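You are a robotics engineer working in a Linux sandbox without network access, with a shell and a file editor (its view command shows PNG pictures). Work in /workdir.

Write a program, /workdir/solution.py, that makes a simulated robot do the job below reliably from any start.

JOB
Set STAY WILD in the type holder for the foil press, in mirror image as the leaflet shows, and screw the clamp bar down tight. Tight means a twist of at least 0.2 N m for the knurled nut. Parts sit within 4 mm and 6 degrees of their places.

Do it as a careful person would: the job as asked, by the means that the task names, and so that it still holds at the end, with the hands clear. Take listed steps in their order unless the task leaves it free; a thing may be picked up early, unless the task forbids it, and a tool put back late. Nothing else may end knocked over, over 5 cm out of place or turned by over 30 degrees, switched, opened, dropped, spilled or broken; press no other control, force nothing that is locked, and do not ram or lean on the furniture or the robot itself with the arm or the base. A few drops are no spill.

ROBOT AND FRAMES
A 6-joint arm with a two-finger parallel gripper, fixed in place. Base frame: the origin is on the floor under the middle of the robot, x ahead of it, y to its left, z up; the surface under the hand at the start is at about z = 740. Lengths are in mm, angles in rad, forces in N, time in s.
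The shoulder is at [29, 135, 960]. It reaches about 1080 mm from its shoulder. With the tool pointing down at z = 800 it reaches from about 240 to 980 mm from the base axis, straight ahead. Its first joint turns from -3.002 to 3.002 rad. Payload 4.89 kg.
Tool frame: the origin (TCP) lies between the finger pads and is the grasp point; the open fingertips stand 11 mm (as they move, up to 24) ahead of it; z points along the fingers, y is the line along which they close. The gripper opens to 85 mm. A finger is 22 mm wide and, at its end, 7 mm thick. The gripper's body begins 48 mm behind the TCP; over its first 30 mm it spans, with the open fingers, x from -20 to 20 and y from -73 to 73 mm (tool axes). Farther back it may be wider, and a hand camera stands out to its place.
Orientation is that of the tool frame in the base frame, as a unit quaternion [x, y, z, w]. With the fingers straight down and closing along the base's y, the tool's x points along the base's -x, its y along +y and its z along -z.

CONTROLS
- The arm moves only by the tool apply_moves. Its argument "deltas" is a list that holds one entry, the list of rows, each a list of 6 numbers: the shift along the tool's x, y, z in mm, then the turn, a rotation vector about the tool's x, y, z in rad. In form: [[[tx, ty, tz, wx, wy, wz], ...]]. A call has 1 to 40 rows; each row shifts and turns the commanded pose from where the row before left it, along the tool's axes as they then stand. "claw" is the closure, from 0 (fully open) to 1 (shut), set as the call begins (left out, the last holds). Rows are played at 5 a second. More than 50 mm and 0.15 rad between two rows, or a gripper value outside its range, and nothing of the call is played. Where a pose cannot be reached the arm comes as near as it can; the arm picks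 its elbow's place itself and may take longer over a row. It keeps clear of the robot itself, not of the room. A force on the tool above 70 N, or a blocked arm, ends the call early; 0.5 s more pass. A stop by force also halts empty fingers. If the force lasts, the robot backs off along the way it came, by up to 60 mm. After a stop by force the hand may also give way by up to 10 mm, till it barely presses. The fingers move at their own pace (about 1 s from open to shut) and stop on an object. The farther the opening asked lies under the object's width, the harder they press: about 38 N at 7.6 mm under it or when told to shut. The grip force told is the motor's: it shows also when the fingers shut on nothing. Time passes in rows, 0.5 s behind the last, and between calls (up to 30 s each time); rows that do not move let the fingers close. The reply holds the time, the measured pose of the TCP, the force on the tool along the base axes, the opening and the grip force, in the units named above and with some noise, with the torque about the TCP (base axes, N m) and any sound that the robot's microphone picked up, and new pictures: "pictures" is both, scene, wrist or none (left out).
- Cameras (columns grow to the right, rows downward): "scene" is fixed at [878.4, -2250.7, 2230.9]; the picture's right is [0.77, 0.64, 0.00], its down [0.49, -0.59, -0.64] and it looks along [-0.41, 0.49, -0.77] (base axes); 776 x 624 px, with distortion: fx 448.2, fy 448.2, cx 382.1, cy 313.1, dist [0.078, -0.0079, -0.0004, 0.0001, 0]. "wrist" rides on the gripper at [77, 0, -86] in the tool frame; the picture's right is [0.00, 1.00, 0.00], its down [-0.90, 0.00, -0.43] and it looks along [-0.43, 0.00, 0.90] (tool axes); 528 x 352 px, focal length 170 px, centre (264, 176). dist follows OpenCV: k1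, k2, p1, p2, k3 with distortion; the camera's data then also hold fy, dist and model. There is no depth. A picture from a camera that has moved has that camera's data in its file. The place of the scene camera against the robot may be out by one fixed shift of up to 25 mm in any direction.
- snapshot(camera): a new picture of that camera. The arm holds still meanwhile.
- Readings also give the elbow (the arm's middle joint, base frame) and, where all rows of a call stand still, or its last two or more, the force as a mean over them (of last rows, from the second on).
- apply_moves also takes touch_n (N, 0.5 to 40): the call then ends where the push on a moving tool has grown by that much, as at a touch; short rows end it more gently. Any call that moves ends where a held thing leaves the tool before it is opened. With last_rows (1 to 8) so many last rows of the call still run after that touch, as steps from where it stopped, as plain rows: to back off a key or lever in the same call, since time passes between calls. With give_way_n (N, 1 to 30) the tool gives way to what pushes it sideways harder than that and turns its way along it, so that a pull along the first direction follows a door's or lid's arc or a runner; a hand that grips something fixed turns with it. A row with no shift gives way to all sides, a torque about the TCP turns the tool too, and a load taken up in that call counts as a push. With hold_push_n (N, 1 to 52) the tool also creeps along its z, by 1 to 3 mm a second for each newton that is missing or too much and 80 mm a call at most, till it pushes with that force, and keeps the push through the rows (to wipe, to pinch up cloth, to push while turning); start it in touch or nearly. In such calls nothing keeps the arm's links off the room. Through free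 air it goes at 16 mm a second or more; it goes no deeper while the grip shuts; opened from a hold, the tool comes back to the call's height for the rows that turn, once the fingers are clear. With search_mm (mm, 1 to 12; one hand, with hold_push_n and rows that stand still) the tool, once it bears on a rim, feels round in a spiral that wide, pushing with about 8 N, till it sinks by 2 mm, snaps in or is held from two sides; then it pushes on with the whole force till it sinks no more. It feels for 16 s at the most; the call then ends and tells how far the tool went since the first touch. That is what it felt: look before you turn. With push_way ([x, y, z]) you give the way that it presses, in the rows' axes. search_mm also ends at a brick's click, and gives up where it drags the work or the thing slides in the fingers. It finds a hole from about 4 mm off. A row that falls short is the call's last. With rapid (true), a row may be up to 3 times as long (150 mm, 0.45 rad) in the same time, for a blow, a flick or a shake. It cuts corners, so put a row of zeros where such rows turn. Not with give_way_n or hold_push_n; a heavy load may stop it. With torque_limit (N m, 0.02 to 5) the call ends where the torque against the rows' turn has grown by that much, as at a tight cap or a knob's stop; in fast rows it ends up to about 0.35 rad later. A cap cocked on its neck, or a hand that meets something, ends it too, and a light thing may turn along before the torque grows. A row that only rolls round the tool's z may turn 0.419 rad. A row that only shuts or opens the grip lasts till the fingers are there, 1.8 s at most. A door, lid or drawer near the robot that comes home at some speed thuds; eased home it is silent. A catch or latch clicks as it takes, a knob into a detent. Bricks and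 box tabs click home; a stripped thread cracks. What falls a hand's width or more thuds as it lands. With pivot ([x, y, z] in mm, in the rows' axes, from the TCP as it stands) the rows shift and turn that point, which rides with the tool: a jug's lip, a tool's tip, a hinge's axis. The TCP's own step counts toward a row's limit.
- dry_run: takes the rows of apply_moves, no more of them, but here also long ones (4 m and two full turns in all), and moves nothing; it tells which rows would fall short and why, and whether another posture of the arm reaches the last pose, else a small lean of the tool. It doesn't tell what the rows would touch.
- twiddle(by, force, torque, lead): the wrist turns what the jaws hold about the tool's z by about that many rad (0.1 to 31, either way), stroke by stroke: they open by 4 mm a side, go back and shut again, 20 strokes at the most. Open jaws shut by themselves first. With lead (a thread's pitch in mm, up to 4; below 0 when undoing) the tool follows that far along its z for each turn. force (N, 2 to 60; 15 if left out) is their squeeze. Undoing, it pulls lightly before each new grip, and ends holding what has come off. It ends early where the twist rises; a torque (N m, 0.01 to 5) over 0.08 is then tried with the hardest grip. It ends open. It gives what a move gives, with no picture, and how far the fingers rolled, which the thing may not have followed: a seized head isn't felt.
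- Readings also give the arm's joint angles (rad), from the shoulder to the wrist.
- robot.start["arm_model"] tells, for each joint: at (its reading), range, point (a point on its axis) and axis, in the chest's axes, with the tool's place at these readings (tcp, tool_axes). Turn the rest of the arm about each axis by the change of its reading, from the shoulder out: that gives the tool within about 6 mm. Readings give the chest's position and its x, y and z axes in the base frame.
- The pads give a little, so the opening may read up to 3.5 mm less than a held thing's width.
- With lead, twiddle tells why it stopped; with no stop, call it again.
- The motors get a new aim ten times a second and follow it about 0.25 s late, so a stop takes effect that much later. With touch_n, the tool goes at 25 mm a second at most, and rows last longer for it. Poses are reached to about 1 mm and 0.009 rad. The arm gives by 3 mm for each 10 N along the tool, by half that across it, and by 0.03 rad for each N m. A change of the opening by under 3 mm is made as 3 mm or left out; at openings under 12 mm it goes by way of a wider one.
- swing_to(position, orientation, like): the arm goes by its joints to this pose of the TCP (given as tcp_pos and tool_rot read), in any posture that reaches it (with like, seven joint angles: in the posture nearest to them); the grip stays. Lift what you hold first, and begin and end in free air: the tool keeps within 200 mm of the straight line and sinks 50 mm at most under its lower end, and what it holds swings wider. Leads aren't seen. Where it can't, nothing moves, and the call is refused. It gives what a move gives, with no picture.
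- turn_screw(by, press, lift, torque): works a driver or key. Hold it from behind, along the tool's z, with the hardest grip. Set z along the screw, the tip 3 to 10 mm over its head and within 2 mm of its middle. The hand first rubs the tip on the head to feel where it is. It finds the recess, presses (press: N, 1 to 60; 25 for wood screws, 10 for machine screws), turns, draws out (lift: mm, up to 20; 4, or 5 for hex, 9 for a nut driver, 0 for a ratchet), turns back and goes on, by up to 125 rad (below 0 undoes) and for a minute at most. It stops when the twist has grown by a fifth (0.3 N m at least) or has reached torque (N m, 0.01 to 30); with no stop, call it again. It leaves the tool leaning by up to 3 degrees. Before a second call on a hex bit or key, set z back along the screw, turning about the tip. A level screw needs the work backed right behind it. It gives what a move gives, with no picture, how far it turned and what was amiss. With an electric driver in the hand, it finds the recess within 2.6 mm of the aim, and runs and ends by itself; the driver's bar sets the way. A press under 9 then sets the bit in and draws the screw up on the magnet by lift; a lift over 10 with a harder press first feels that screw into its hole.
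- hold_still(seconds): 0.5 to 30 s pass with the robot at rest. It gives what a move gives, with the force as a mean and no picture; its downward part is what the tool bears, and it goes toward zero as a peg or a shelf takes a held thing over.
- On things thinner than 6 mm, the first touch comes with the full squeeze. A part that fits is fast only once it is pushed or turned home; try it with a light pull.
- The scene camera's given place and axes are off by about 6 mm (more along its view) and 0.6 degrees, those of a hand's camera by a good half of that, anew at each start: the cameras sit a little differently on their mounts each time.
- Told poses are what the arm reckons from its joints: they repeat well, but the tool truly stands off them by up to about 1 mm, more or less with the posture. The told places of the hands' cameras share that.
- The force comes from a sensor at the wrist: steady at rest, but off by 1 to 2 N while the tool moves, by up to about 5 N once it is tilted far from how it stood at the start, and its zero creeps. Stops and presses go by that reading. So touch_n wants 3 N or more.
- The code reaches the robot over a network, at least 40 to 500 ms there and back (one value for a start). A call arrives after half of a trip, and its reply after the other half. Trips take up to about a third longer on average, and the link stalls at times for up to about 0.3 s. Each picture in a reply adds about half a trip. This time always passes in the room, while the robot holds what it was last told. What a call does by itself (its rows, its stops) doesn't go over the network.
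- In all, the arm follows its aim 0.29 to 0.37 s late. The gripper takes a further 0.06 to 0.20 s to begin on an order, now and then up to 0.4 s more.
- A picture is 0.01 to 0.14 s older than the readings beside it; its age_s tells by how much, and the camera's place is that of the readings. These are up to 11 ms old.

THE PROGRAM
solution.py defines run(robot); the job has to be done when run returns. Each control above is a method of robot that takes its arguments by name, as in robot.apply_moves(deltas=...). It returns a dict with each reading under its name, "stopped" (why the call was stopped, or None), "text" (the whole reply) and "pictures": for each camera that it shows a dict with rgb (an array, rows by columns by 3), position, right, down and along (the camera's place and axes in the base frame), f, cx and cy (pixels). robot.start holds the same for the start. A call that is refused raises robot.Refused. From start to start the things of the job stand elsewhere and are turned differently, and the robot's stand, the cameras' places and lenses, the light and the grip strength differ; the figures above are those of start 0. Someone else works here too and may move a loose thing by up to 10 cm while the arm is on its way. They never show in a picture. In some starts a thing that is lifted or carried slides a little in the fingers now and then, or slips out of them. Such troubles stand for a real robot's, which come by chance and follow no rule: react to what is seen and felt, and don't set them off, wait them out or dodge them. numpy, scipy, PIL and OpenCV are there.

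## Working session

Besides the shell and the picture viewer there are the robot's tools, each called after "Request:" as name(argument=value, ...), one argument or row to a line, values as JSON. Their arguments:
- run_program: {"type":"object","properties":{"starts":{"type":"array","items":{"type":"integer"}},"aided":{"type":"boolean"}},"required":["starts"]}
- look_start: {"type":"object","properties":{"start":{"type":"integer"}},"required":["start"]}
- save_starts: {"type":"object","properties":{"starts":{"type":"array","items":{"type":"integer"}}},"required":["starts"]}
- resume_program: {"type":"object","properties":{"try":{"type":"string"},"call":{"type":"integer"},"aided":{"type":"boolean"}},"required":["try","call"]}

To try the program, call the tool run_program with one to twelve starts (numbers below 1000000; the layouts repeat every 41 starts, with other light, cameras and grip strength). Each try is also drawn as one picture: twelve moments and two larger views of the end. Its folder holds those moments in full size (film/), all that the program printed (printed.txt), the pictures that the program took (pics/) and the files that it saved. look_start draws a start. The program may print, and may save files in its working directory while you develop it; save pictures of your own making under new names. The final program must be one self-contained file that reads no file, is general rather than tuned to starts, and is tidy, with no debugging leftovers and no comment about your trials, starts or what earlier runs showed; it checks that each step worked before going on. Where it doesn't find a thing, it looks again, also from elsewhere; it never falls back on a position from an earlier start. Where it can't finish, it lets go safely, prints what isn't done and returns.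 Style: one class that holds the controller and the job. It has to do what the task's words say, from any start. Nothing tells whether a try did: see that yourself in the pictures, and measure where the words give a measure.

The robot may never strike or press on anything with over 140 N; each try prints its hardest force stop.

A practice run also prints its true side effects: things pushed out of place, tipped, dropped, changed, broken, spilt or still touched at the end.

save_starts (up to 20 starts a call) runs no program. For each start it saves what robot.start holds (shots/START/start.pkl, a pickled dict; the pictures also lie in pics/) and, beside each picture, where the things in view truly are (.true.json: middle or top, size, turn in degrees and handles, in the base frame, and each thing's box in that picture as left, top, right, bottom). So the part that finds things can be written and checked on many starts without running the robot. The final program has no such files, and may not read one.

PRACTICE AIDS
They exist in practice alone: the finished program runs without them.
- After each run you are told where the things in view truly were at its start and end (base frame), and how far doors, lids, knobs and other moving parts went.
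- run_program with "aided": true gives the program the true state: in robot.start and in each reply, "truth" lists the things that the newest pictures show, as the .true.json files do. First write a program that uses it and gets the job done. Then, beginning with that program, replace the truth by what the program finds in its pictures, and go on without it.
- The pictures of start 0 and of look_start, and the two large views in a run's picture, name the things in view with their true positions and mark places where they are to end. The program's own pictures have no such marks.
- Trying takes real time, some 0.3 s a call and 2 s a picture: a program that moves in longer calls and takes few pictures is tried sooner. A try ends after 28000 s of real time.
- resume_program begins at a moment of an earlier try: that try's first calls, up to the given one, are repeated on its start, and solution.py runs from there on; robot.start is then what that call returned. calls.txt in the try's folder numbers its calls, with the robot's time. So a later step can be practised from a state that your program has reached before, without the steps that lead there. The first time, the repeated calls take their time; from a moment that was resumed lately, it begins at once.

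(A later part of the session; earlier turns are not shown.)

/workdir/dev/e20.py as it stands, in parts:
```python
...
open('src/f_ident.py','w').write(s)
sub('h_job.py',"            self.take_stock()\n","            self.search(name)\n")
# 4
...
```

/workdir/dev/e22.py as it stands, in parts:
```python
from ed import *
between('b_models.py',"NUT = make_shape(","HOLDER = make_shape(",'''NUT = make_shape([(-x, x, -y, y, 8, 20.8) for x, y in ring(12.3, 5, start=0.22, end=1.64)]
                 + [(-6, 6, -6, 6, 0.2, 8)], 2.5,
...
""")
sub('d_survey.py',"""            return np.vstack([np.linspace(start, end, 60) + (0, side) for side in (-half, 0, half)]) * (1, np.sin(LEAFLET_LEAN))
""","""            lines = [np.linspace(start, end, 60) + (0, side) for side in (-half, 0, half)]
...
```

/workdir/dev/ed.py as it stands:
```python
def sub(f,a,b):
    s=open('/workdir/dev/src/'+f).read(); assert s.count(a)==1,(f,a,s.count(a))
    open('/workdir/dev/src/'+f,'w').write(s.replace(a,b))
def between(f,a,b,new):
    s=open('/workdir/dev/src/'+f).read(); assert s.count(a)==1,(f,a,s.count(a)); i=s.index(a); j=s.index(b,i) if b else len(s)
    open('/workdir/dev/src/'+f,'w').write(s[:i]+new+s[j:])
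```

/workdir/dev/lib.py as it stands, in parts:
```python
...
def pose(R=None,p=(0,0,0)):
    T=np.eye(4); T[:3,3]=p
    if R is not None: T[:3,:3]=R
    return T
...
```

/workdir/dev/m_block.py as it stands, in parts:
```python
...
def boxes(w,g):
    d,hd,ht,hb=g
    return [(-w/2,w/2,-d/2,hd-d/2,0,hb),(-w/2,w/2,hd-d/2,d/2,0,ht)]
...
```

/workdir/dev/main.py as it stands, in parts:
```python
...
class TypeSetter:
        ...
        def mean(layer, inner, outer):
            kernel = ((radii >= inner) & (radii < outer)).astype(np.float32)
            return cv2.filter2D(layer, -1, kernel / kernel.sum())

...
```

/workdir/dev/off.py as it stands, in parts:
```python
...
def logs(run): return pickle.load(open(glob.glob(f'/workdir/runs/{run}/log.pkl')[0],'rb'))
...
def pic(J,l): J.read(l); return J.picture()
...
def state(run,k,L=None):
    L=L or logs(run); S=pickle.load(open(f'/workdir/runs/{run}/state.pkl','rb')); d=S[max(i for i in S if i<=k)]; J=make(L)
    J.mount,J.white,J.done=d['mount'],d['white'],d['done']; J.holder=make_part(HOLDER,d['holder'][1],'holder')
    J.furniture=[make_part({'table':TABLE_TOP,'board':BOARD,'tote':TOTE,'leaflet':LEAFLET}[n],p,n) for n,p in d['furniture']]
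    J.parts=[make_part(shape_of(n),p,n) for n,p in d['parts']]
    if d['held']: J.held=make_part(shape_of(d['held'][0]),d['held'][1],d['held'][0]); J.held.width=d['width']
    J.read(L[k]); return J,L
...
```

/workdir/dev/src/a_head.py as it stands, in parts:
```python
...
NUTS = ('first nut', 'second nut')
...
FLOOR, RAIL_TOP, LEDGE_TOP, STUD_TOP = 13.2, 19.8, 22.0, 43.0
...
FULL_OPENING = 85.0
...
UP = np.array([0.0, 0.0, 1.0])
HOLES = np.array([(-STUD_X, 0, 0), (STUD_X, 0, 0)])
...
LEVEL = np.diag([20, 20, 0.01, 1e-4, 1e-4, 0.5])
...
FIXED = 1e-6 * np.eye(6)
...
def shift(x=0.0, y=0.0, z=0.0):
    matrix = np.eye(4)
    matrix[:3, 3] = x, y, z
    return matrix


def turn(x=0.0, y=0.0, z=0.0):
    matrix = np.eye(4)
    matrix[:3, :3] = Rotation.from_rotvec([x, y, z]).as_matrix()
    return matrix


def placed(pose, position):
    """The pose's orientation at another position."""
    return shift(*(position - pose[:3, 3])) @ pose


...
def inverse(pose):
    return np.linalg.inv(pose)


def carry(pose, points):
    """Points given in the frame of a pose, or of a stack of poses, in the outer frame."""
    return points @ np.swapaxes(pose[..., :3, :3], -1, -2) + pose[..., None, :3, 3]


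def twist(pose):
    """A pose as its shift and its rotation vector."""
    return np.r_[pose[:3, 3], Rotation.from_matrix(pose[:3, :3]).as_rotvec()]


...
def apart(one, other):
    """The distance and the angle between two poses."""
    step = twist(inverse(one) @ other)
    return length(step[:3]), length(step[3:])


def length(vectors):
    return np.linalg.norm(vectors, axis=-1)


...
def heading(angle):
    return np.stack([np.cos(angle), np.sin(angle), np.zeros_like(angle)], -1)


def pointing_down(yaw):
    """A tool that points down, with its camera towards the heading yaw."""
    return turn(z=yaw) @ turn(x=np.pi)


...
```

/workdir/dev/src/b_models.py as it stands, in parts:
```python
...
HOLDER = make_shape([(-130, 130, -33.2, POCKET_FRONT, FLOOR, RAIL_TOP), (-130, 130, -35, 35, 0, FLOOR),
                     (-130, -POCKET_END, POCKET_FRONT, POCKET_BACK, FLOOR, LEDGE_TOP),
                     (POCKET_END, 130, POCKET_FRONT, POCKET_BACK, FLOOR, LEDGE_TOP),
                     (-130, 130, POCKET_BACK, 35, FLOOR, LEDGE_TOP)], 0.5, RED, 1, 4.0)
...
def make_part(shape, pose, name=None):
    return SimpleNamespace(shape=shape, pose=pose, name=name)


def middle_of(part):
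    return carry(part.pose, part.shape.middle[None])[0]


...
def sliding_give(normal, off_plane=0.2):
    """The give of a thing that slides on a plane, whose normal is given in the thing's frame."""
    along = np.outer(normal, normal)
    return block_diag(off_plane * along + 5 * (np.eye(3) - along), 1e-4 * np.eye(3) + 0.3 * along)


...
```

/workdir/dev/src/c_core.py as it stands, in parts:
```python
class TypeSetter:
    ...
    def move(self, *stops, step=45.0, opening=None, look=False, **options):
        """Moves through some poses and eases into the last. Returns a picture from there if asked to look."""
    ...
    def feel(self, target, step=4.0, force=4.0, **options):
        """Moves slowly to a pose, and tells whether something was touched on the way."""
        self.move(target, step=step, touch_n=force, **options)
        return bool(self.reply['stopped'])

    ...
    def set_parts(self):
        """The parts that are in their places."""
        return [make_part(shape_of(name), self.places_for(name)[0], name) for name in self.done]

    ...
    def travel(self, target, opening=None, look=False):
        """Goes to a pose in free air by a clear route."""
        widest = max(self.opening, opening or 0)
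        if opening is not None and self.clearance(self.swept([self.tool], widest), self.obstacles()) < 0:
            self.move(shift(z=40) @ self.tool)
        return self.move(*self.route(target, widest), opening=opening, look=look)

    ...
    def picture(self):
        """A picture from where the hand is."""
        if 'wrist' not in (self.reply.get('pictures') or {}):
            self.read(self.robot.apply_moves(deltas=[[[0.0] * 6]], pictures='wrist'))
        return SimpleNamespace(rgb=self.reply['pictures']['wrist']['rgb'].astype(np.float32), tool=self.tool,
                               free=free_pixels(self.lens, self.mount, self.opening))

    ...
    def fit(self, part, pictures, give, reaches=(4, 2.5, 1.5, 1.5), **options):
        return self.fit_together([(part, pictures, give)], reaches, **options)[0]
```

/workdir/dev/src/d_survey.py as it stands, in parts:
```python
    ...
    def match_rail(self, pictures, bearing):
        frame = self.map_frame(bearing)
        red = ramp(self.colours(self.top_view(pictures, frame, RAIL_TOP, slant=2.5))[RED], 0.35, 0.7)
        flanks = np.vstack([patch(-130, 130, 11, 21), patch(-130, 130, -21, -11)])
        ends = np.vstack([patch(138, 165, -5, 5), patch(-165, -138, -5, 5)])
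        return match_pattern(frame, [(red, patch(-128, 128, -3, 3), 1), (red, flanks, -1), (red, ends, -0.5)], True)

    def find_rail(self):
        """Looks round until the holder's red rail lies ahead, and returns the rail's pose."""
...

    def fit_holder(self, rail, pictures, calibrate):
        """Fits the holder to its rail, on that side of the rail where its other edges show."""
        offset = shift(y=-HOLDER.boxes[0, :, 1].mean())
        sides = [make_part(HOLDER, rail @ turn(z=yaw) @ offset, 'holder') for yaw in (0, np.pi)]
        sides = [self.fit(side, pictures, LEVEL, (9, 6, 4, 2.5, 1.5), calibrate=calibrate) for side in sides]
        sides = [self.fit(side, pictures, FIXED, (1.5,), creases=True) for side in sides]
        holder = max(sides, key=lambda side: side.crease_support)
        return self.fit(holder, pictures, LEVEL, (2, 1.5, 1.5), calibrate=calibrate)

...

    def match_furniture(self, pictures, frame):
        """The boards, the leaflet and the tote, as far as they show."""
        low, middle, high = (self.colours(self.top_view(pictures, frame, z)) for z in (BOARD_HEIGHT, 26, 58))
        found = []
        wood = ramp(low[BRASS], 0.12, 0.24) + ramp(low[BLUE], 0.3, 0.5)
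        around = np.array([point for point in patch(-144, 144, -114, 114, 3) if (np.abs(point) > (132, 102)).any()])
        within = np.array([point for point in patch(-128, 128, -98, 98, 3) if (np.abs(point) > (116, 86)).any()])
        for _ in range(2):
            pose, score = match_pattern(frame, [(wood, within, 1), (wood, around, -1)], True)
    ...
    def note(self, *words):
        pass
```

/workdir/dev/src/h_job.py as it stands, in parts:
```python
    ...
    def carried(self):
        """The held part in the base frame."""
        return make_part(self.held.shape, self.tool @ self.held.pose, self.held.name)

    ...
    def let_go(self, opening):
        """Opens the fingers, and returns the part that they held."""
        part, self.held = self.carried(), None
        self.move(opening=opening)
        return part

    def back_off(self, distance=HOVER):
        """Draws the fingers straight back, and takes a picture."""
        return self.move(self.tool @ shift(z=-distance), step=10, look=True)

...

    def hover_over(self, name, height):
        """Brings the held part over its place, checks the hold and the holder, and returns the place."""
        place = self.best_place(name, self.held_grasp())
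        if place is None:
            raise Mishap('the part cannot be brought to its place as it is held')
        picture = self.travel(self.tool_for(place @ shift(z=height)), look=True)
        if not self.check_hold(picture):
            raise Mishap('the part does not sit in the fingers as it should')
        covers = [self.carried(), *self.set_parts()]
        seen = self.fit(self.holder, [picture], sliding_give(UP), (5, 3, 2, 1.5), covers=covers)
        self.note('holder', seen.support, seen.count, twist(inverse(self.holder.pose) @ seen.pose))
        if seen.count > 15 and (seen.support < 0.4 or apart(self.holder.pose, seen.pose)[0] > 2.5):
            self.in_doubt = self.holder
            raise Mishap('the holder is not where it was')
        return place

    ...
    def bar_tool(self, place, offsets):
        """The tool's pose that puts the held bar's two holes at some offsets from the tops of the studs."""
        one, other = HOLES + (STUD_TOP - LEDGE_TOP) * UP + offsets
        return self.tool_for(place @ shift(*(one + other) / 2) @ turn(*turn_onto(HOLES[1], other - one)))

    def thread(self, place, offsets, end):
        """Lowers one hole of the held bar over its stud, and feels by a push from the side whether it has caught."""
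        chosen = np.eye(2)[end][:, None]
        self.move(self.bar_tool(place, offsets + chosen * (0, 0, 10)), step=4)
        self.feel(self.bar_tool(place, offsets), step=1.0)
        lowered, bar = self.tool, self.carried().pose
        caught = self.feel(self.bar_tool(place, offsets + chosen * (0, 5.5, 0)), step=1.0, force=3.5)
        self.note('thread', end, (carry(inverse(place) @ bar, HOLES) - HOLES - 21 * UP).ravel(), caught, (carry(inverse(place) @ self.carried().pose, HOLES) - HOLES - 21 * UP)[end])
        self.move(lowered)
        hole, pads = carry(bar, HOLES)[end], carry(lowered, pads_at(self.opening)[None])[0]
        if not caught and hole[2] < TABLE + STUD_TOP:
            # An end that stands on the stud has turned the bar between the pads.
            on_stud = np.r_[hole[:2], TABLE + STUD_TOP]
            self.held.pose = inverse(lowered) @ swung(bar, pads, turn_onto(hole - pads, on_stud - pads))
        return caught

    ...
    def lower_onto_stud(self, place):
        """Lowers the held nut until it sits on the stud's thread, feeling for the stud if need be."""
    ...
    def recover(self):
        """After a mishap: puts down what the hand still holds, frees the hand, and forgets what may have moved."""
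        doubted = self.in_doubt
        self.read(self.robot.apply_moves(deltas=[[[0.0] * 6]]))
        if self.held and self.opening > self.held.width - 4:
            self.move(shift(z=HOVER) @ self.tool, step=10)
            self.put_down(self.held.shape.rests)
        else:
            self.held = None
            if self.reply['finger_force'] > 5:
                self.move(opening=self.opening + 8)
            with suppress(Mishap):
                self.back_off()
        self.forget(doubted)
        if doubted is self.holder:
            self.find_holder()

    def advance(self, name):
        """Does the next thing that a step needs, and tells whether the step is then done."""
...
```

View /workdir/dev/m.png

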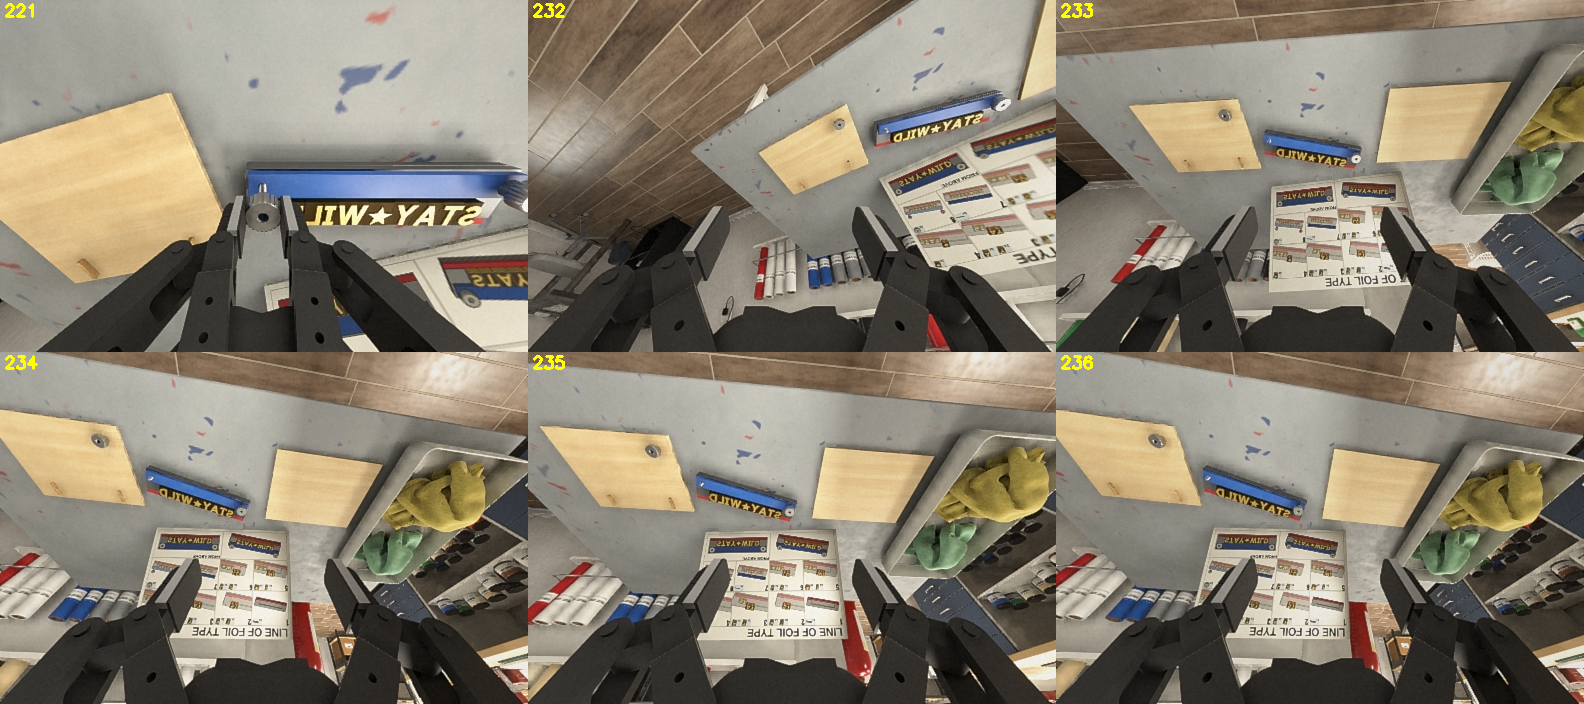

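```bash
cd /workdir; grep -h -E " thread | bar seat" runs/01[67]*/out.txt | cut -c12-130; grep -h "nut seat" runs/017*/out.txt | awk '{printf "%s/%s/%s  ", $5,$6,$7}'; echo;  grep -h " tighten " runs/017*/out.txt | awk '{printf "%s ", $6}'; echo; grep -h -E " stud | search " runs/017*/out.txt | cut -c12-100
```

```text
 thread 0 [ 0.37 -0.52 -6.49 -0.05 -0.07  7.34] True [ 0.37  0.51 -6.87]
 thread 1 [ 0.58  0.53 -6.8   0.58  0.18 -5.71] True [ 0.65  0.76 -5.89]
 bar seat [-0.15 -0.52  3.33 -0.   -0.    0.  ]
 thread 0 [ 0.48  0.37 -5.36  0.15  0.33  6.7 ] True [ 0.04  0.97 -6.15]
 thread 1 [ 0.78  0.82 -6.08  0.78 -0.15 -5.74] True [ 0.77  0.21 -6.72]
 bar seat [ 0.52  0.19  2.57  0.   -0.   -0.  ]
 thread 0 [ 0.32 -0.17 -5.45 -0.03  0.34  7.05] True [ 0.43  0.54 -5.76]
 thread 1 [ 0.03  0.54 -5.91 -0.    0.18 -2.25] True [ 0.21  0.22 -2.87]
 bar seat [-0.7  -2.23  2.63 -0.31 -0.   -0.  ]
 thread 0 [-0.83  0.75 -4.21 -1.17 -1.99  7.96] False [ 1.14  4.81 -8.23]
 thread 0 [ 0.27  0.94 -4.53 -0.04  2.15  7.15] True [ 0.05  1.63 -4.33]
 thread 1 [ 0.35  1.23 -5.84  0.33 -0.94 -3.41] True [ 0.38  3.15 -3.89]
 bar seat [ 0.44 -0.81  3.49 -0.   -0.02 -0.  ]
 thread 0 [ 0.35 -0.19 -5.81  0.03 -0.05  6.25] True [ 0.79  1.79 -6.88]
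 thread 1 [ 0.07  1.43 -6.63  0.07  1.12 -5.95] True [ 0.01  1.84 -6.09]
 bar seat [-0.78  1.31  1.46  0.   -0.01  0.  ]
 thread 0 [ 0.72 -0.43 -6.46  0.32 -0.04  7.06] True [ 0.84  0.31 -6.97]
 thread 1 [ 0.3   0.13 -6.94  0.3  -0.48 -6.63] True [ 0.26  0.79 -6.51]
 bar seat [ 0.06  0.01  2.98  0.   -0.01  0.  ]
 thread 0 [ 0.36 -0.73 -6.26 -0.02  0.13  6.73] True [ 0.34  0.81 -5.99]
 thread 1 [ 1.15  0.55 -5.99  1.15  0.14 -5.09] True [ 1.16  0.4  -6.68]
 bar seat [-0.01 -1.06  3.07  0.    0.01 -0.  ]
 thread 0 [ 0.85 -0.53 -6.92  0.43  0.11  6.79] True [ 0.6   0.41 -6.63]
 thread 1 [ 0.81  0.69 -5.65  0.81 -0.24 -6.16] True [ 0.84  0.62 -5.42]
 bar seat [ 0.02  0.05  1.85  0.   -0.    0.  ]
 thread 0 [ 0.74 -0.28 -6.63  0.31 -0.38  7.3 ] True [ 0.43  0.86 -6.88]
 thread 1 [ 1.44  0.99 -5.09  1.43 -0.5  -4.61] True [ 0.74  1.43 -5.73]
 bar seat [ 0.63  0.24  1.61  0.   -0.01  0.  ]
 thread 0 [ 0.44 -0.61 -7.13  0.03 -0.76  6.42] True [-0.    0.71 -6.92]
 thread 1 [-0.09  0.56 -6.14 -0.09  0.22 -5.68] True [ 0.44  0.08 -6.08]
 bar seat [-0.98 -1.23  0.82  0.   -0.    0.  ]
 thread 0 [ 0.8  -0.06 -2.03  0.58  0.13  8.04] True [ 0.79  1.38 -4.53]
 thread 1 [ 0.6   1.26 -5.93  0.6   0.85 -5.98] True [ 0.47  0.97 -6.19]
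 bar seat [-0.24  0.56  0.31  0.    0.    0.  ]
 thread 0 [ 0.16 -0.23 -5.55 -0.15  1.03  6.22] True [ 0.16  1.34 -6.31]
 thread 1 [-0.27  1.11 -5.36 -0.27  0.49 -5.07] True [ 0.01  0.72 -6.05]
 bar seat [ 0.16  0.66  2.39 -0.   -0.    0.  ]
 thread 0 [ 0.29 -0.   -6.09 -0.12 -0.99  7.51] True [ 0.58  1.76 -6.14]
 thread 1 [ 0.18  0.91 -6.73  0.17 -0.45 -5.95] True [ 0.59  1.74 -5.72]
 bar seat [-0.31  1.08  1.43 -0.    0.   -0.  ]
 thread 0 [ 0.4  -0.21 -6.07  0.02 -0.3   6.98] True [ 0.43  0.98 -7.04]
 thread 1 [ 0.77  1.11 -5.44  0.77  0.04 -5.38] True [ 0.2  -0.02 -6.26]
 bar seat [ 0.39 -0.06  1.59 -0.   -0.01 -0.  ]
 thread 0 [ 0.39 -0.26 -6.15  0.01 -0.15  7.05] True [ 0.49  1.58 -6.88]
 thread 1 [-0.01  1.35 -6.2  -0.01  0.46 -5.85] True [ 0.5   0.75 -6.23]
 bar seat [-0.57 -0.03  1.18 -0.    0.   -0.  ]
 thread 0 [ 0.37  0.17 -6.33 -0.03  0.78  7.03] True [ 0.59  1.1  -7.61]
 thread 1 [ 0.33  1.07 -5.91  0.33  0.7  -6.21] True [ 1.33  0.98 -6.03]
 bar seat [0.29 0.32 0.97 0.   0.01 0.  ]
 thread 0 [-0.78 -0.31 -4.23 -1.07 -0.74  7.24] True [ 0.46  1.57 -6.86]
 thread 1 [-0.74 -0.18 -3.57 -0.81 -0.21  2.07] True [-2.07  0.93  0.91]
 bar seat [-1.52 -1.31 21.52  0.    0.    0.  ]
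 thread 0 [ 0.62  0.36 -5.99  0.21 -0.53  7.56] True [ 0.41  0.25 -5.98]
 thread 1 [ 0.97  0.69 -6.03  0.97 -0.68 -5.51] True [ 0.58  0.21 -5.82]
 bar seat [ 1.   -1.12  1.82  0.    0.01 -0.  ]
 thread 0 [-0.06 -0.03 -3.84 -0.35 -0.04  7.52] True [ 0.7   2.59 -5.85]
 thread 1 [ 0.68  0.77 -4.56  0.5   0.33  4.61] True [-1.03  0.76  4.1 ]
 bar seat [ 0.61 -0.18  2.12 -0.   -0.   -0.  ]
1/0.6/-0.73  1/0.51/0.25  1/0.48/-0.06  1/0.53/2.07  1/0.86/0.55  1/0.68/-1.22  1/0.74/0.11  1/0.62/-1.33  1/0.72/-2.25  1/0.8/-0.06  1/0.69/-0.78  1/0.64/0.86  1/0.58/-1.61  1/0.75/-0.84  1/0.68/-0.26  1/0.75/-0.94  1/0.74/-0.66  1/0.65/-0.81  1/0.71/-1.64  1/0.73/-0.58  1/0.69/-0.93  1/0.45/-2.26  1/0.69/-2.26  
0.36 0.34 0.29 0.29 0.3 0.3 0.3 0.3 0.3 0.29 0.29 0.29 0.31 0.3 0.32 0.06 0.04 0.29 0.3 0.31 0.29 0.29 0.31 0.33 0.3 
 stud [-0.05  0.17 -7.88] True
 stud [ 0.73  0.15 -7.68] True
 stud [ 0.33 -0.65 -6.39] True
 stud [ 0.22 -0.16  1.02] True
 search [-0.96  0.52 -6.08] stopped in row 5: it sank and bears again, or is held from tw
 stud [-0.4  -0.19 -7.03] True
 stud [ 0.01  0.02 -6.87] True
 stud [ 0.3  -0.18 -7.37] True
 stud [-0.03 -0.02 -7.58] True
 stud [-0.6  -0.1  -1.95] True
 search [-1.08  0.62 -8.65] stopped in row 5: it sank and bears again, or is held from tw
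 stud [-0.15 -0.19 -7.05] True
 stud [ 0.18  0.04 -0.59] True
 search [-0.24  0.17 -8.19] stopped in row 5: it sank and bears again, or is held from tw
 stud [-0.35  0.17 -6.12] True
 stud [-0.44  0.3  -6.61] True
 stud [-0.29 -0.09 -5.68] True
 stud [ 0.25  0.43 -6.68] True
 stud [-0.12 -0.2  -1.57] True
 search [ 1.    1.04 -9.37] stopped in row 5: it sank and bears again, or is held from tw
 stud [-0.72  0.34 -5.81] True
 stud [-0.15 -0.1   0.28] True
 search [-0.36  0.23 -5.82] stopped in row 5: it sank and bears again, or is held from tw
 stud [ 0.42  0.13 -6.06] True
 stud [-0.79  0.33 -6.93] True
 stud [-0.17 -0.01 -6.91] True
 stud [ 0.7   0.28 -7.82] True
 stud [ 0.63  0.06 -8.92] True
```

```bash
cd /workdir/dev; cat > e23.py <<'EOF'
from ed import *
between('h_job.py',"        covers = [self.carried(), *self.set_parts()]","            self.in_doubt = self.holder","""        if not self.holder_stands(picture):
""")
sub('h_job.py',"    def hover_over(self, name, height):",'''    def holder_stands(self, picture):
        """Whether most of what a picture shows of the holder and of the parts in it is where it was."""
        votes = 0
        for part in [self.holder, *self.set_parts()]:
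            covers = [other for other in [self.carried(), *self.set_parts()] if other.name != part.name]
            seen = self.fit(part, [picture], sliding_give(UP), (5, 3, 2, 1.5), covers=covers)
            self.note('stands', part.name, seen.support, seen.count, apart(part.pose, seen.pose)[0])
            if seen.count > 15:
                votes += seen.count if seen.support > 0.4 and apart(part.pose, seen.pose)[0] < 3 else -seen.count
        return votes >= 0

    def hover_over(self, name, height):''')
EOF
python e23.py; cat > t54.py <<'EOF'
from off import *
rng=np.random.default_rng(0); R=[]
for run in sorted(glob.glob('/workdir/runs/017_*')+glob.glob('/workdir/runs/014_start20')):
    run=run.split('/')[-1]; L=logs(run)
    for l in open(f'/workdir/runs/{run}/out.txt'):
        if l.split()[2]=='holder':
            k=int(l.split()[0]); J,_=state(run,k,L); p=pic(J,L[k])
            if not J.held: continue
            res=[]
            h0=J.holder.pose
            for d in (0,8,40):
                a=rng.uniform(0,7); J.holder=make_part(HOLDER,shift(d*np.cos(a),d*np.sin(a))@h0,'holder')
                N=[]; J.note=lambda *w:N.append(w)
                ok=J.holder_stands(p)
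                y=sum(w[3] for w in N if w[3]>15 and w[2]>0.4 and w[4]<3); t=sum(w[3] for w in N if w[3]>15)
                res.append((ok,y/max(t,1),t))
            R.append((run,k,len(J.done),res))
print(len(R))
for i in range(3):
    print('shift',i,'ok',sum(r[3][i][0] for r in R), np.percentile([r[3][i][1] for r in R],[0,2,10,50,90,98,100]))
for r in sorted(R,key=lambda r:r[3][0][1])[:8]: print(r[:3],np.array(r[3]).ravel())
EOF
time python t54.py
```

```text
157
shift 0 ok 157 [0.79 0.82 1.   1.   1.   1.   1.  ]
shift 1 ok 7 [0.   0.   0.   0.   0.27 0.67 1.  ]
shift 2 ok 1 [0.   0.   0.   0.   0.   0.19 0.56]
('017_start45', 173, 7) [  1.     0.79 495.     0.     0.15 464.     0.     0.15 565.  ]
('017_start45', 132, 3) [  1.    0.8 235.    0.    0.  181.    0.    0.  190. ]
('014_start20', 143, 7) [  1.    0.8 487.    0.    0.  502.    0.    0.  477. ]
('017_start26', 111, 3) [  1.     0.82 192.     0.     0.45 212.     0.     0.   198.  ]
('017_start21', 93, 3) [  1.     0.84 206.     0.     0.   180.     0.     0.   269.  ]
('014_start20', 172, 10) [  1.     0.85 212.     0.     0.   203.     0.     0.   189.  ]
('014_start20', 220, 11) [  1.     0.87 637.     0.     0.09 616.     0.     0.   667.  ]
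('017_start24', 221, 11) [  1.     0.88 642.     0.     0.   579.     0.     0.   440.  ]
real	0m29.075s
user	0m28.857s
sys	0m0.360s
```

```bash
cd /workdir/dev; cat > e24.py <<'EOF'
from ed import *
between('d_survey.py',"    def fit_holder(","    def match_furniture(",'''    def look_round(self, point):
        """Pictures from above a point, with the hand turned all ways."""
        bearing = self.bearing(point)
        poses = [placed(pointing_down(bearing + np.pi + roll), point - 40 * heading(bearing) + (95, 150)[k % 2] * UP)
                 for k, roll in enumerate(np.radians((-155, -100, -40, 40, 100, 155)))]
        return [self.travel(pose, FULL_OPENING, look=True) for pose in poses]

    def find_holder(self):
        """Finds the holder, on that side of the rail where its other edges show, and calibrates the camera on it."""
        for _ in range(3):
            rail = self.find_rail()
            pictures = [self.picture(), *self.look_round(rail[:3, 3])]
            sides = [self.fit(side, pictures, LEVEL, (9, 6, 4, 2.5, 1.5), calibrate=True) for side in holders_at(rail)]
            sides = [self.fit(side, pictures, FIXED, (1.5,), creases=True) for side in sides]
            holder = max(sides, key=lambda side: side.crease_support)
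            holder = self.fit(holder, pictures, LEVEL, (2, 1.5, 1.5), calibrate=True)
            if holder.support > 0.6:
                self.holder, self.holder_pictures = holder, pictures
                return
            self.mount = self.told_mount
        raise RuntimeError('the type holder could not be measured')

    def follow_holder(self):
        """Finds the holder again after it has been moved, with whatever is in it."""
        before = self.holder.pose
        for _ in range(3):
            middle = self.holder.pose[:3, 3]
            pictures = self.look_round(middle + 20 * UP)
            rail, score = self.match_rail(pictures, self.bearing(middle))
            if score > 0.5:
                rail[2, 3] = before[2, 3]
                self.holder = min(holders_at(rail), key=lambda side: apart(side.pose, before)[1])
                self.holder = self.fit(self.holder, pictures, LEVEL, (9, 6, 4, 2.5, 1.5), covers=self.set_parts())
                self.note('follow', score, self.holder.support, self.holder.count, twist(inverse(before) @ self.holder.pose))
                if self.holder.support > 0.55 and length(self.holder.pose[:3, 3] - middle) < 20:
                    self.holder_pictures = pictures
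                    return
        raise RuntimeError('the type holder was not found again')

''')
sub('b_models.py',"def middle_of(part):",'''def holders_at(rail):
    """The two ways in which the holder may stand at a pose of its rail."""
    return [make_part(HOLDER, rail @ turn(z=yaw) @ shift(y=-HOLDER.boxes[0, :, 1].mean()), 'holder')
            for yaw in (0, np.pi)]


def middle_of(part):''')
sub('h_job.py',"            self.find_holder()\n\n","            self.follow_holder()\n\n")
between('h_job.py',"        lowered, bar = self.tool, self.carried().pose","        self.move(lowered)\n","""        lowered, bar = self.tool, self.carried().pose
        heights = carry(inverse(place) @ bar, HOLES)[:, 2] - (STUD_TOP - LEDGE_TOP)
        aside = self.bar_tool(place, np.c_[offsets[:, :2], heights] + chosen * (0, 5.5, 0))
        caught = heights.mean() < offsets[:, 2].mean() + 3.5 and self.feel(aside, step=1.0, force=3.5)
        self.note('thread', end, (carry(inverse(place) @ bar, HOLES) - HOLES - 21 * UP).ravel(), caught, (carry(inverse(place) @ self.carried().pose, HOLES) - HOLES - 21 * UP)[end])
""")
EOF
python e24.py; python final.py; cat > d4.py <<'EOF'
# test: corrupts the holder's pose before some steps; offsets the bar so that it first misses; nuts are not screwed
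def dev(J):
    rng = np.random.default_rng(int(abs(J.tool[0, 3] * 13 + J.tool[1, 3] * 7)))
    plan = {str(rng.choice(list('AYW'))): 1, 'D': 1, NUTS[1]: 1}
    hover = J.hover_over; bar = [1]
    def hover_over(name, height):
        if plan.pop(name, 0):
            a = rng.uniform(0, 7); d = rng.uniform(15, 90); J.true = J.holder.pose
            J.holder = make_part(HOLDER, shift(d * np.cos(a), d * np.sin(a)) @ J.holder.pose @ turn(z=rng.uniform(-0.3, 0.3)), 'holder')
            J.note('INJECT', name, d, twist(inverse(J.holder.pose) @ J.true))
        place = hover(name, height)
        if name == 'bar' and bar and bar.pop():
            a = rng.uniform(0, 7); J.note('INJECT bar', 2.2 * np.cos(a), 2.2 * np.sin(a))
            return place @ shift(2.2 * np.cos(a), 2.2 * np.sin(a))
        return place
    def set_nut(name):
        place = J.hover_over(name, 24); J.lower_onto_stud(place); J.let_go(36); J.back_off(50)
    follow = J.follow_holder
    def follow_holder():
        follow(); J.note('ERR', twist(inverse(J.true) @ J.holder.pose))
    J.hover_over, J.set_nut, J.follow_holder = hover_over, set_nut, follow_holder
    J.run()
EOF
./build.sh d4.py
```

```text
unused __init__
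1690 lines
```

Request:
run_program(
  starts=[65,61,43,46,52,57],
  aided=true,
)

```text
start 65: the program ran to its end; ended at 919 s after 308 calls; force stops 0; side effects: none; picture: runs/018_start65/film.png
truly, at the start (base frame, mm): type holder middle [660.0, 508.0, 761.0], turned 121.0 degrees; letter s type block middle [487.0, 824.0, 752.0], turned 157.0 degrees; letter t type block middle [800.0, 345.0, 760.0], turned 68.0 degrees; letter a type block middle [731.0, 270.0, 760.0], turned -71.0 degrees; letter y type block middle [346.0, 699.0, 760.0], turned 134.0 degrees; star type block middle [416.0, 681.0, 760.0], turned -161.0 degrees; letter w type block middle [250.0, 693.0, 757.0], turned -28.0 degrees; letter i type block middle [781.0, 243.0, 760.0], turned -42.0 degrees; letter l type block middle [398.0, 777.0, 760.0], turned -132.0 degrees; letter d type block middle [348.0, 606.0, 758.0], turned 92.0 degrees; clamp bar middle [887.0, 321.0, 760.0], turned -45.0 degrees; knurled nut middle [936.0, 212.0, 758.0], turned -74.0 degrees; knurled nut middle [878.0, 204.0, 758.0], turned 46.0 degrees
truly, at the end (base frame, mm): type holder middle [659.0, 508.0, 761.0], turned 121.0 degrees; letter s type block middle [618.0, 584.0, 765.0], turned 121.0 degrees; letter t type block middle [629.0, 568.0, 765.0], turned 121.0 degrees; letter a type block middle [640.0, 550.0, 765.0], turned 121.0 degrees; letter y type block middle [650.0, 530.0, 765.0], turned 121.0 degrees; star type block middle [663.0, 510.0, 765.0], turned 121.0 degrees; letter w type block middle [677.0, 486.0, 765.0], turned 121.0 degrees; letter i type block middle [688.0, 468.0, 765.0], turned 121.0 degrees; letter l type block middle [695.0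, 455.0, 765.0], turned 121.0 degrees; letter d type block middle [706.0, 438.0, 765.0], turned 121.0 degrees; clamp bar middle [643.0, 498.0, 766.0], turned 121.0 degrees; knurled nut middle [700.0, 401.0, 786.0], turned -27.0 degrees; knurled nut middle [584.0, 595.0, 786.0], turned 106.0 degrees; clamp bar board middle [836.0, 270.0, 748.0], turned -45.0 degrees; foil type leaflet middle [761.0, 706.0, 873.0], turned -39.0 degrees
Y: the holder is not where it was
W: the part is not where it was
D: the holder is not where it was
second nut: the holder is not where it was
The line is set and the clamp bar is screwed down.

start 61: the program ran to its end; ended at 1136 s after 378 calls; force stops 0; side effects: none; picture: runs/018_start61/film.png
truly, at the start (base frame, mm): type holder middle [487.0, 511.0, 761.0], turned -152.0 degrees; letter s type block middle [298.0, 839.0, 760.0], turned -3.0 degrees; letter t type block middle [766.0, 301.0, 760.0], turned -21.0 degrees; letter a type block middle [590.0, 363.0, 760.0], turned -49.0 degrees; letter y type block middle [158.0, 817.0, 760.0], turned -178.0 degrees; star type block middle [292.0, 717.0, 760.0], turned 90.0 degrees; letter w type block middle [225.0, 841.0, 760.0], turned -39.0 degrees; letter i type block middle [687.0, 283.0, 760.0], turned 53.0 degrees; letter l type block middle [397.0, 787.0, 748.0], turned 99.0 degrees; letter d type block middle [271.0, 637.0, 760.0], turned 7.0 degrees; clamp bar middle [745.0, 392.0, 760.0], turned -45.0 degrees; knurled nut middle [637.0, 388.0, 758.0], turned -104.0 degrees; knurled nut middle [719.0, 213.0, 758.0], turned 38.0 degrees; clamp bar board middle [694.0, 341.0, 748.0], turned -45.0 degrees
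truly, at the end (base frame, mm): type holder middle [487.0, 510.0, 761.0], turned -152.0 degrees; letter s type block middle [408.0, 474.0, 765.0], turned -152.0 degrees; letter t type block middle [426.0, 483.0, 765.0], turned -152.0 degrees; letter a type block middle [445.0, 493.0, 765.0], turned -152.0 degrees; letter y type block middle [465.0, 503.0, 765.0], turned -153.0 degrees; star type block middle [486.0, 514.0, 765.0], turned -153.0 degrees; letter w type block middle [510.0, 527.0, 765.0], turned -153.0 degrees; letter i type block middle [529.0, 537.0, 765.0], turned -153.0 degrees; letter l type block middle [543.0, 544.0, 765.0], turned -153.0 degrees; letter d type block middle [560.0, 554.0, 765.0], turned -152.0 degrees; clamp bar middle [496.0, 493.0, 766.0], turned 28.0 degrees; knurled nut middle [597.0, 545.0, 786.0], turned -18.0 degrees; knurled nut middle [396.0, 440.0, 786.0], turned 98.0 degrees; foil type leaflet middle [645.0, 752.0, 873.0], turned -35.0 degrees; clamp bar board middle [694.0, 341.0, 748.0], turned -45.0 degrees; type board middle [256.0, 750.0, 744.0], turned -43.0 degrees
A: the holder is not where it was
D: the holder is not where it was
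bar: the bar does not go onto the studs
second nut: the holder is not where it was
The line is set and the clamp bar is screwed down.

start 43: the program ran to its end; ended at 1265 s after 400 calls; force stops 0; side effects: none; picture: runs/018_start43/film.png
truly, at the start (base frame, mm): type holder middle [626.0, 504.0, 761.0], turned 15.0 degrees; letter s type block middle [587.0, 697.0, 760.0], turned -115.0 degrees; letter t type block middle [874.0, 233.0, 760.0], turned -141.0 degrees; letter a type block middle [812.0, 320.0, 760.0], turned 174.0 degrees; letter y type block middle [489.0, 750.0, 760.0], turned 7.0 degrees; star type block middle [364.0, 660.0, 758.0], turned -62.0 degrees; letter w type block middle [412.0, 770.0, 760.0], turned 63.0 degrees; letter i type block middle [851.0, 268.0, 760.0], turned -71.0 degrees; letter l type block middle [539.0, 794.0, 757.0], turned 178.0 degrees; letter d type block middle [523.0, 622.0, 760.0], turned -147.0 degrees; clamp bar middle [937.0, 361.0, 760.0], turned -51.0 degrees; knurled nut middle [851.0, 362.0, 758.0], turned -51.0 degrees; knurled nut middle [929.0, 241.0, 758.0], turned -170.0 degrees
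truly, at the end (base frame, mm): type holder middle [626.0, 504.0, 761.0], turned 15.0 degrees; letter s type block middle [711.0, 522.0, 765.0], turned 15.0 degrees; letter t type block middle [692.0, 517.0, 765.0], turned 15.0 degrees; letter a type block middle [671.0, 511.0, 765.0], turned 15.0 degrees; letter y type block middle [650.0, 506.0, 765.0], turned 15.0 degrees; star type block middle [627.0, 500.0, 765.0], turned 15.0 degrees; letter w type block middle [600.0, 493.0, 765.0], turned 15.0 degrees; letter i type block middle [580.0, 487.0, 765.0], turned 15.0 degrees; letter l type block middle [565.0, 483.0, 765.0], turned 15.0 degrees; letter d type block middle [466.0, 611.0, 760.0], turned 20.0 degrees; knurled nut middle [851.0, 362.0, 758.0], turned -51.0 degrees; knurled nut middle [929.0, 241.0, 758.0], turned -170.0 degrees; foil type leaflet middle [815.0, 727.0, 873.0], turned -49.0 degrees; type board middle [447.0, 730.0, 744.0], turned -45.0 degrees; clamp bar board middle [881.0, 316.0, 748.0], turned -51.0 degrees
Y: the part slipped out of the fingers
Y: the holder is not where it was
L: the part slipped out of the fingers
D: the part slipped out of the fingers
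D: the fingers met something on their way to the part
D: the fingers met something on their way to the part
D: the holder is not where it was
Stopped: the type holder was not found again. Not done: D, bar, first nut, second nut.

start 46: the program ran to its end; ended at 1057 s after 349 calls; force stops 0; side effects: none; picture: runs/018_start46/film.png
truly, at the start (base frame, mm): type holder middle [540.0, 638.0, 761.0], turned -8.0 degrees; letter s type block middle [517.0, 867.0, 752.0], turned 67.0 degrees; letter t type block middle [775.0, 331.0, 760.0], turned -43.0 degrees; letter a type block middle [669.0, 434.0, 760.0], turned -148.0 degrees; letter y type block middle [171.0, 857.0, 758.0], turned -90.0 degrees; star type block middle [342.0, 834.0, 760.0], turned 110.0 degrees; letter w type block middle [232.0, 883.0, 760.0], turned 17.0 degrees; letter i type block middle [728.0, 358.0, 760.0], turned 19.0 degrees; letter l type block middle [429.0, 835.0, 760.0], turned 151.0 degrees; letter d type block middle [327.0, 759.0, 760.0], turned 59.0 degrees; clamp bar middle [800.0, 485.0, 760.0], turned -41.0 degrees; knurled nut middle [688.0, 475.0, 758.0], turned 44.0 degrees; knurled nut middle [836.0, 367.0, 758.0], turned -41.0 degrees
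truly, at the end (base frame, mm): type holder middle [539.0, 638.0, 761.0], turned -8.0 degrees; letter s type block middle [625.0, 622.0, 765.0], turned -8.0 degrees; letter t type block middle [605.0, 625.0, 765.0], turned -8.0 degrees; letter a type block middle [584.0, 628.0, 765.0], turned -8.0 degrees; letter y type block middle [562.0, 631.0, 765.0], turned -8.0 degrees; star type block middle [539.0, 634.0, 765.0], turned -8.0 degrees; letter w type block middle [511.0, 638.0, 765.0], turned -8.0 degrees; letter i type block middle [490.0, 641.0, 765.0], turned -8.0 degrees; letter l type block middle [475.0, 643.0, 765.0], turned -8.0 degrees; letter d type block middle [456.0, 647.0, 765.0], turned -8.0 degrees; clamp bar middle [542.0, 658.0, 766.0], turned -8.0 degrees; knurled nut middle [654.0, 642.0, 786.0], turned 82.0 degrees; knurled nut middle [430.0, 674.0, 786.0], turned 75.0 degrees; type board middle [341.0, 836.0, 744.0], turned -45.0 degrees; foil type leaflet middle [789.0, 717.0, 873.0], turned -45.0 degrees; clamp bar board middle [753.0, 431.0, 748.0], turned -41.0 degrees
A: the holder is not where it was
D: the part slipped out of the fingers
D: the holder is not where it was
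second nut: the holder is not where it was
The line is set and the clamp bar is screwed down.

start 52: the program ran to its end; ended at 937 s after 303 calls; force stops 0; side effects: none; picture: runs/018_start52/film.png
truly, at the start (base frame, mm): type holder middle [402.0, 540.0, 761.0], turned -74.0 degrees; letter s type block middle [326.0, 793.0, 757.0], turned -94.0 degrees; letter t type block middle [650.0, 255.0, 760.0], turned -168.0 degrees; letter a type block middle [519.0, 364.0, 760.0], turned -49.0 degrees; letter y type block middle [293.0, 709.0, 760.0], turned 93.0 degrees; star type block middle [86.0, 820.0, 760.0], turned -111.0 degrees; letter w type block middle [67.0, 746.0, 758.0], turned 143.0 degrees; letter i type block middle [573.0, 422.0, 760.0], turned -29.0 degrees; letter l type block middle [267.0, 905.0, 752.0], turned -179.0 degrees; letter d type block middle [208.0, 635.0, 760.0], turned 88.0 degrees; clamp bar middle [675.0, 392.0, 760.0], turned -45.0 degrees; knurled nut middle [589.0, 384.0, 758.0], turned -45.0 degrees; knurled nut middle [586.0, 284.0, 758.0], turned 45.0 degrees; type board middle [199.0, 765.0, 744.0], turned -45.0 degrees; small yellow t-shirt middle [-44.0, 958.0, 775.0], its own corners (two of the hem, then the upper outer ends) [[-94.0, 898.0, 745.0], [-50.0, 956.0, 745.0], [64.0, 922.0, 745.0], [-135.0, 973.0, 745.0]], the middle of its top edge [34.0, 1001.0, 749.0], 21% lying open
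truly, at the end (base frame, mm): type holder middle [402.0, 540.0, 761.0], turned -75.0 degrees; letter t type block middle [416.0, 474.0, 765.0], turned -74.0 degrees; letter a type block middle [410.0, 495.0, 765.0], turned -74.0 degrees; letter y type block middle [404.0, 516.0, 765.0], turned -74.0 degrees; star type block middle [398.0, 539.0, 765.0], turned -74.0 degrees; letter w type block middle [390.0, 566.0, 765.0], turned -74.0 degrees; letter i type block middle [384.0, 586.0, 765.0], turned -74.0 degrees; letter l type block middle [380.0, 601.0, 765.0], turned -74.0 degrees; letter d type block middle [375.0, 621.0, 765.0], turned -75.0 degrees; clamp bar middle [421.0, 545.0, 766.0], turned 105.0 degrees; knurled nut middle [391.0, 654.0, 786.0], turned -6.0 degrees; knurled nut middle [451.0, 436.0, 786.0], turned 64.0 degrees; foil type leaflet middle [564.0, 755.0, 873.0], turned -40.0 degrees; type board middle [199.0, 765.0, 744.0], turned -45.0 degrees; clamp bar board middle [624.0, 341.0, 748.0], turned -45.0 degrees
Y: the holder is not where it was
D: the holder is not where it was
second nut: the holder is not where it was
The line is set and the clamp bar is screwed down.

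start 57: the program ran to its end; ended at 1123 s after 339 calls; force stops 0; side effects: none; picture: runs/018_start57/film.png
truly, at the start (base frame, mm): type holder middle [468.0, 517.0, 761.0], turned 98.0 degrees; letter s type block middle [398.0, 713.0, 758.0], turned 85.0 degrees; letter t type block middle [658.0, 219.0, 760.0], turned -144.0 degrees; letter a type block middle [570.0, 341.0, 760.0], turned -58.0 degrees; letter y type block middle [157.0, 711.0, 760.0], turned 5.0 degrees; star type block middle [318.0, 638.0, 760.0], turned -64.0 degrees; letter w type block middle [186.0, 803.0, 760.0], turned 54.0 degrees; letter i type block middle [611.0, 284.0, 760.0], turned -51.0 degrees; letter l type block middle [365.0, 782.0, 748.0], turned -67.0 degrees; letter d type block middle [220.0, 584.0, 756.0], turned 138.0 degrees; clamp bar middle [728.0, 344.0, 760.0], turned -54.0 degrees; knurled nut middle [698.0, 182.0, 758.0], turned 20.0 degrees; knurled nut middle [744.0, 250.0, 758.0], turned -35.0 degrees; type board middle [243.0, 729.0, 744.0], turned -49.0 degrees; foil type leaflet middle [655.0, 669.0, 873.0], turned -45.0 degrees
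truly, at the end (base frame, mm): type holder middle [467.0, 517.0, 761.0], turned 98.0 degrees; letter s type block middle [459.0, 603.0, 765.0], turned 98.0 degrees; letter t type block middle [461.0, 584.0, 765.0], turned 98.0 degrees; letter a type block middle [465.0, 563.0, 765.0], turned 98.0 degrees; letter y type block middle [468.0, 540.0, 765.0], turned 98.0 degrees; star type block middle [472.0, 517.0, 765.0], turned 98.0 degrees; letter w type block middle [476.0, 490.0, 765.0], turned 98.0 degrees; letter i type block middle [478.0, 468.0, 765.0], turned 98.0 degrees; letter l type block middle [480.0, 454.0, 765.0], turned 98.0 degrees; letter d type block middle [484.0, 434.0, 765.0], turned 98.0 degrees; clamp bar middle [447.0, 514.0, 766.0], turned 98.0 degrees; knurled nut middle [464.0, 402.0, 786.0], turned 101.0 degrees; knurled nut middle [431.0, 626.0, 786.0], turned 18.0 degrees; clamp bar board middle [670.0, 302.0, 748.0], turned -54.0 degrees; foil type leaflet middle [655.0, 669.0, 873.0], turned -45.0 degrees; type board middle [243.0, 730.0, 744.0], turned -49.0 degrees
W: the holder is not where it was
L: the fingers met something on their way to the part
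D: the holder is not where it was
second nut: the holder is not where it was
The line is set and the clamp bar is screwed down.
```

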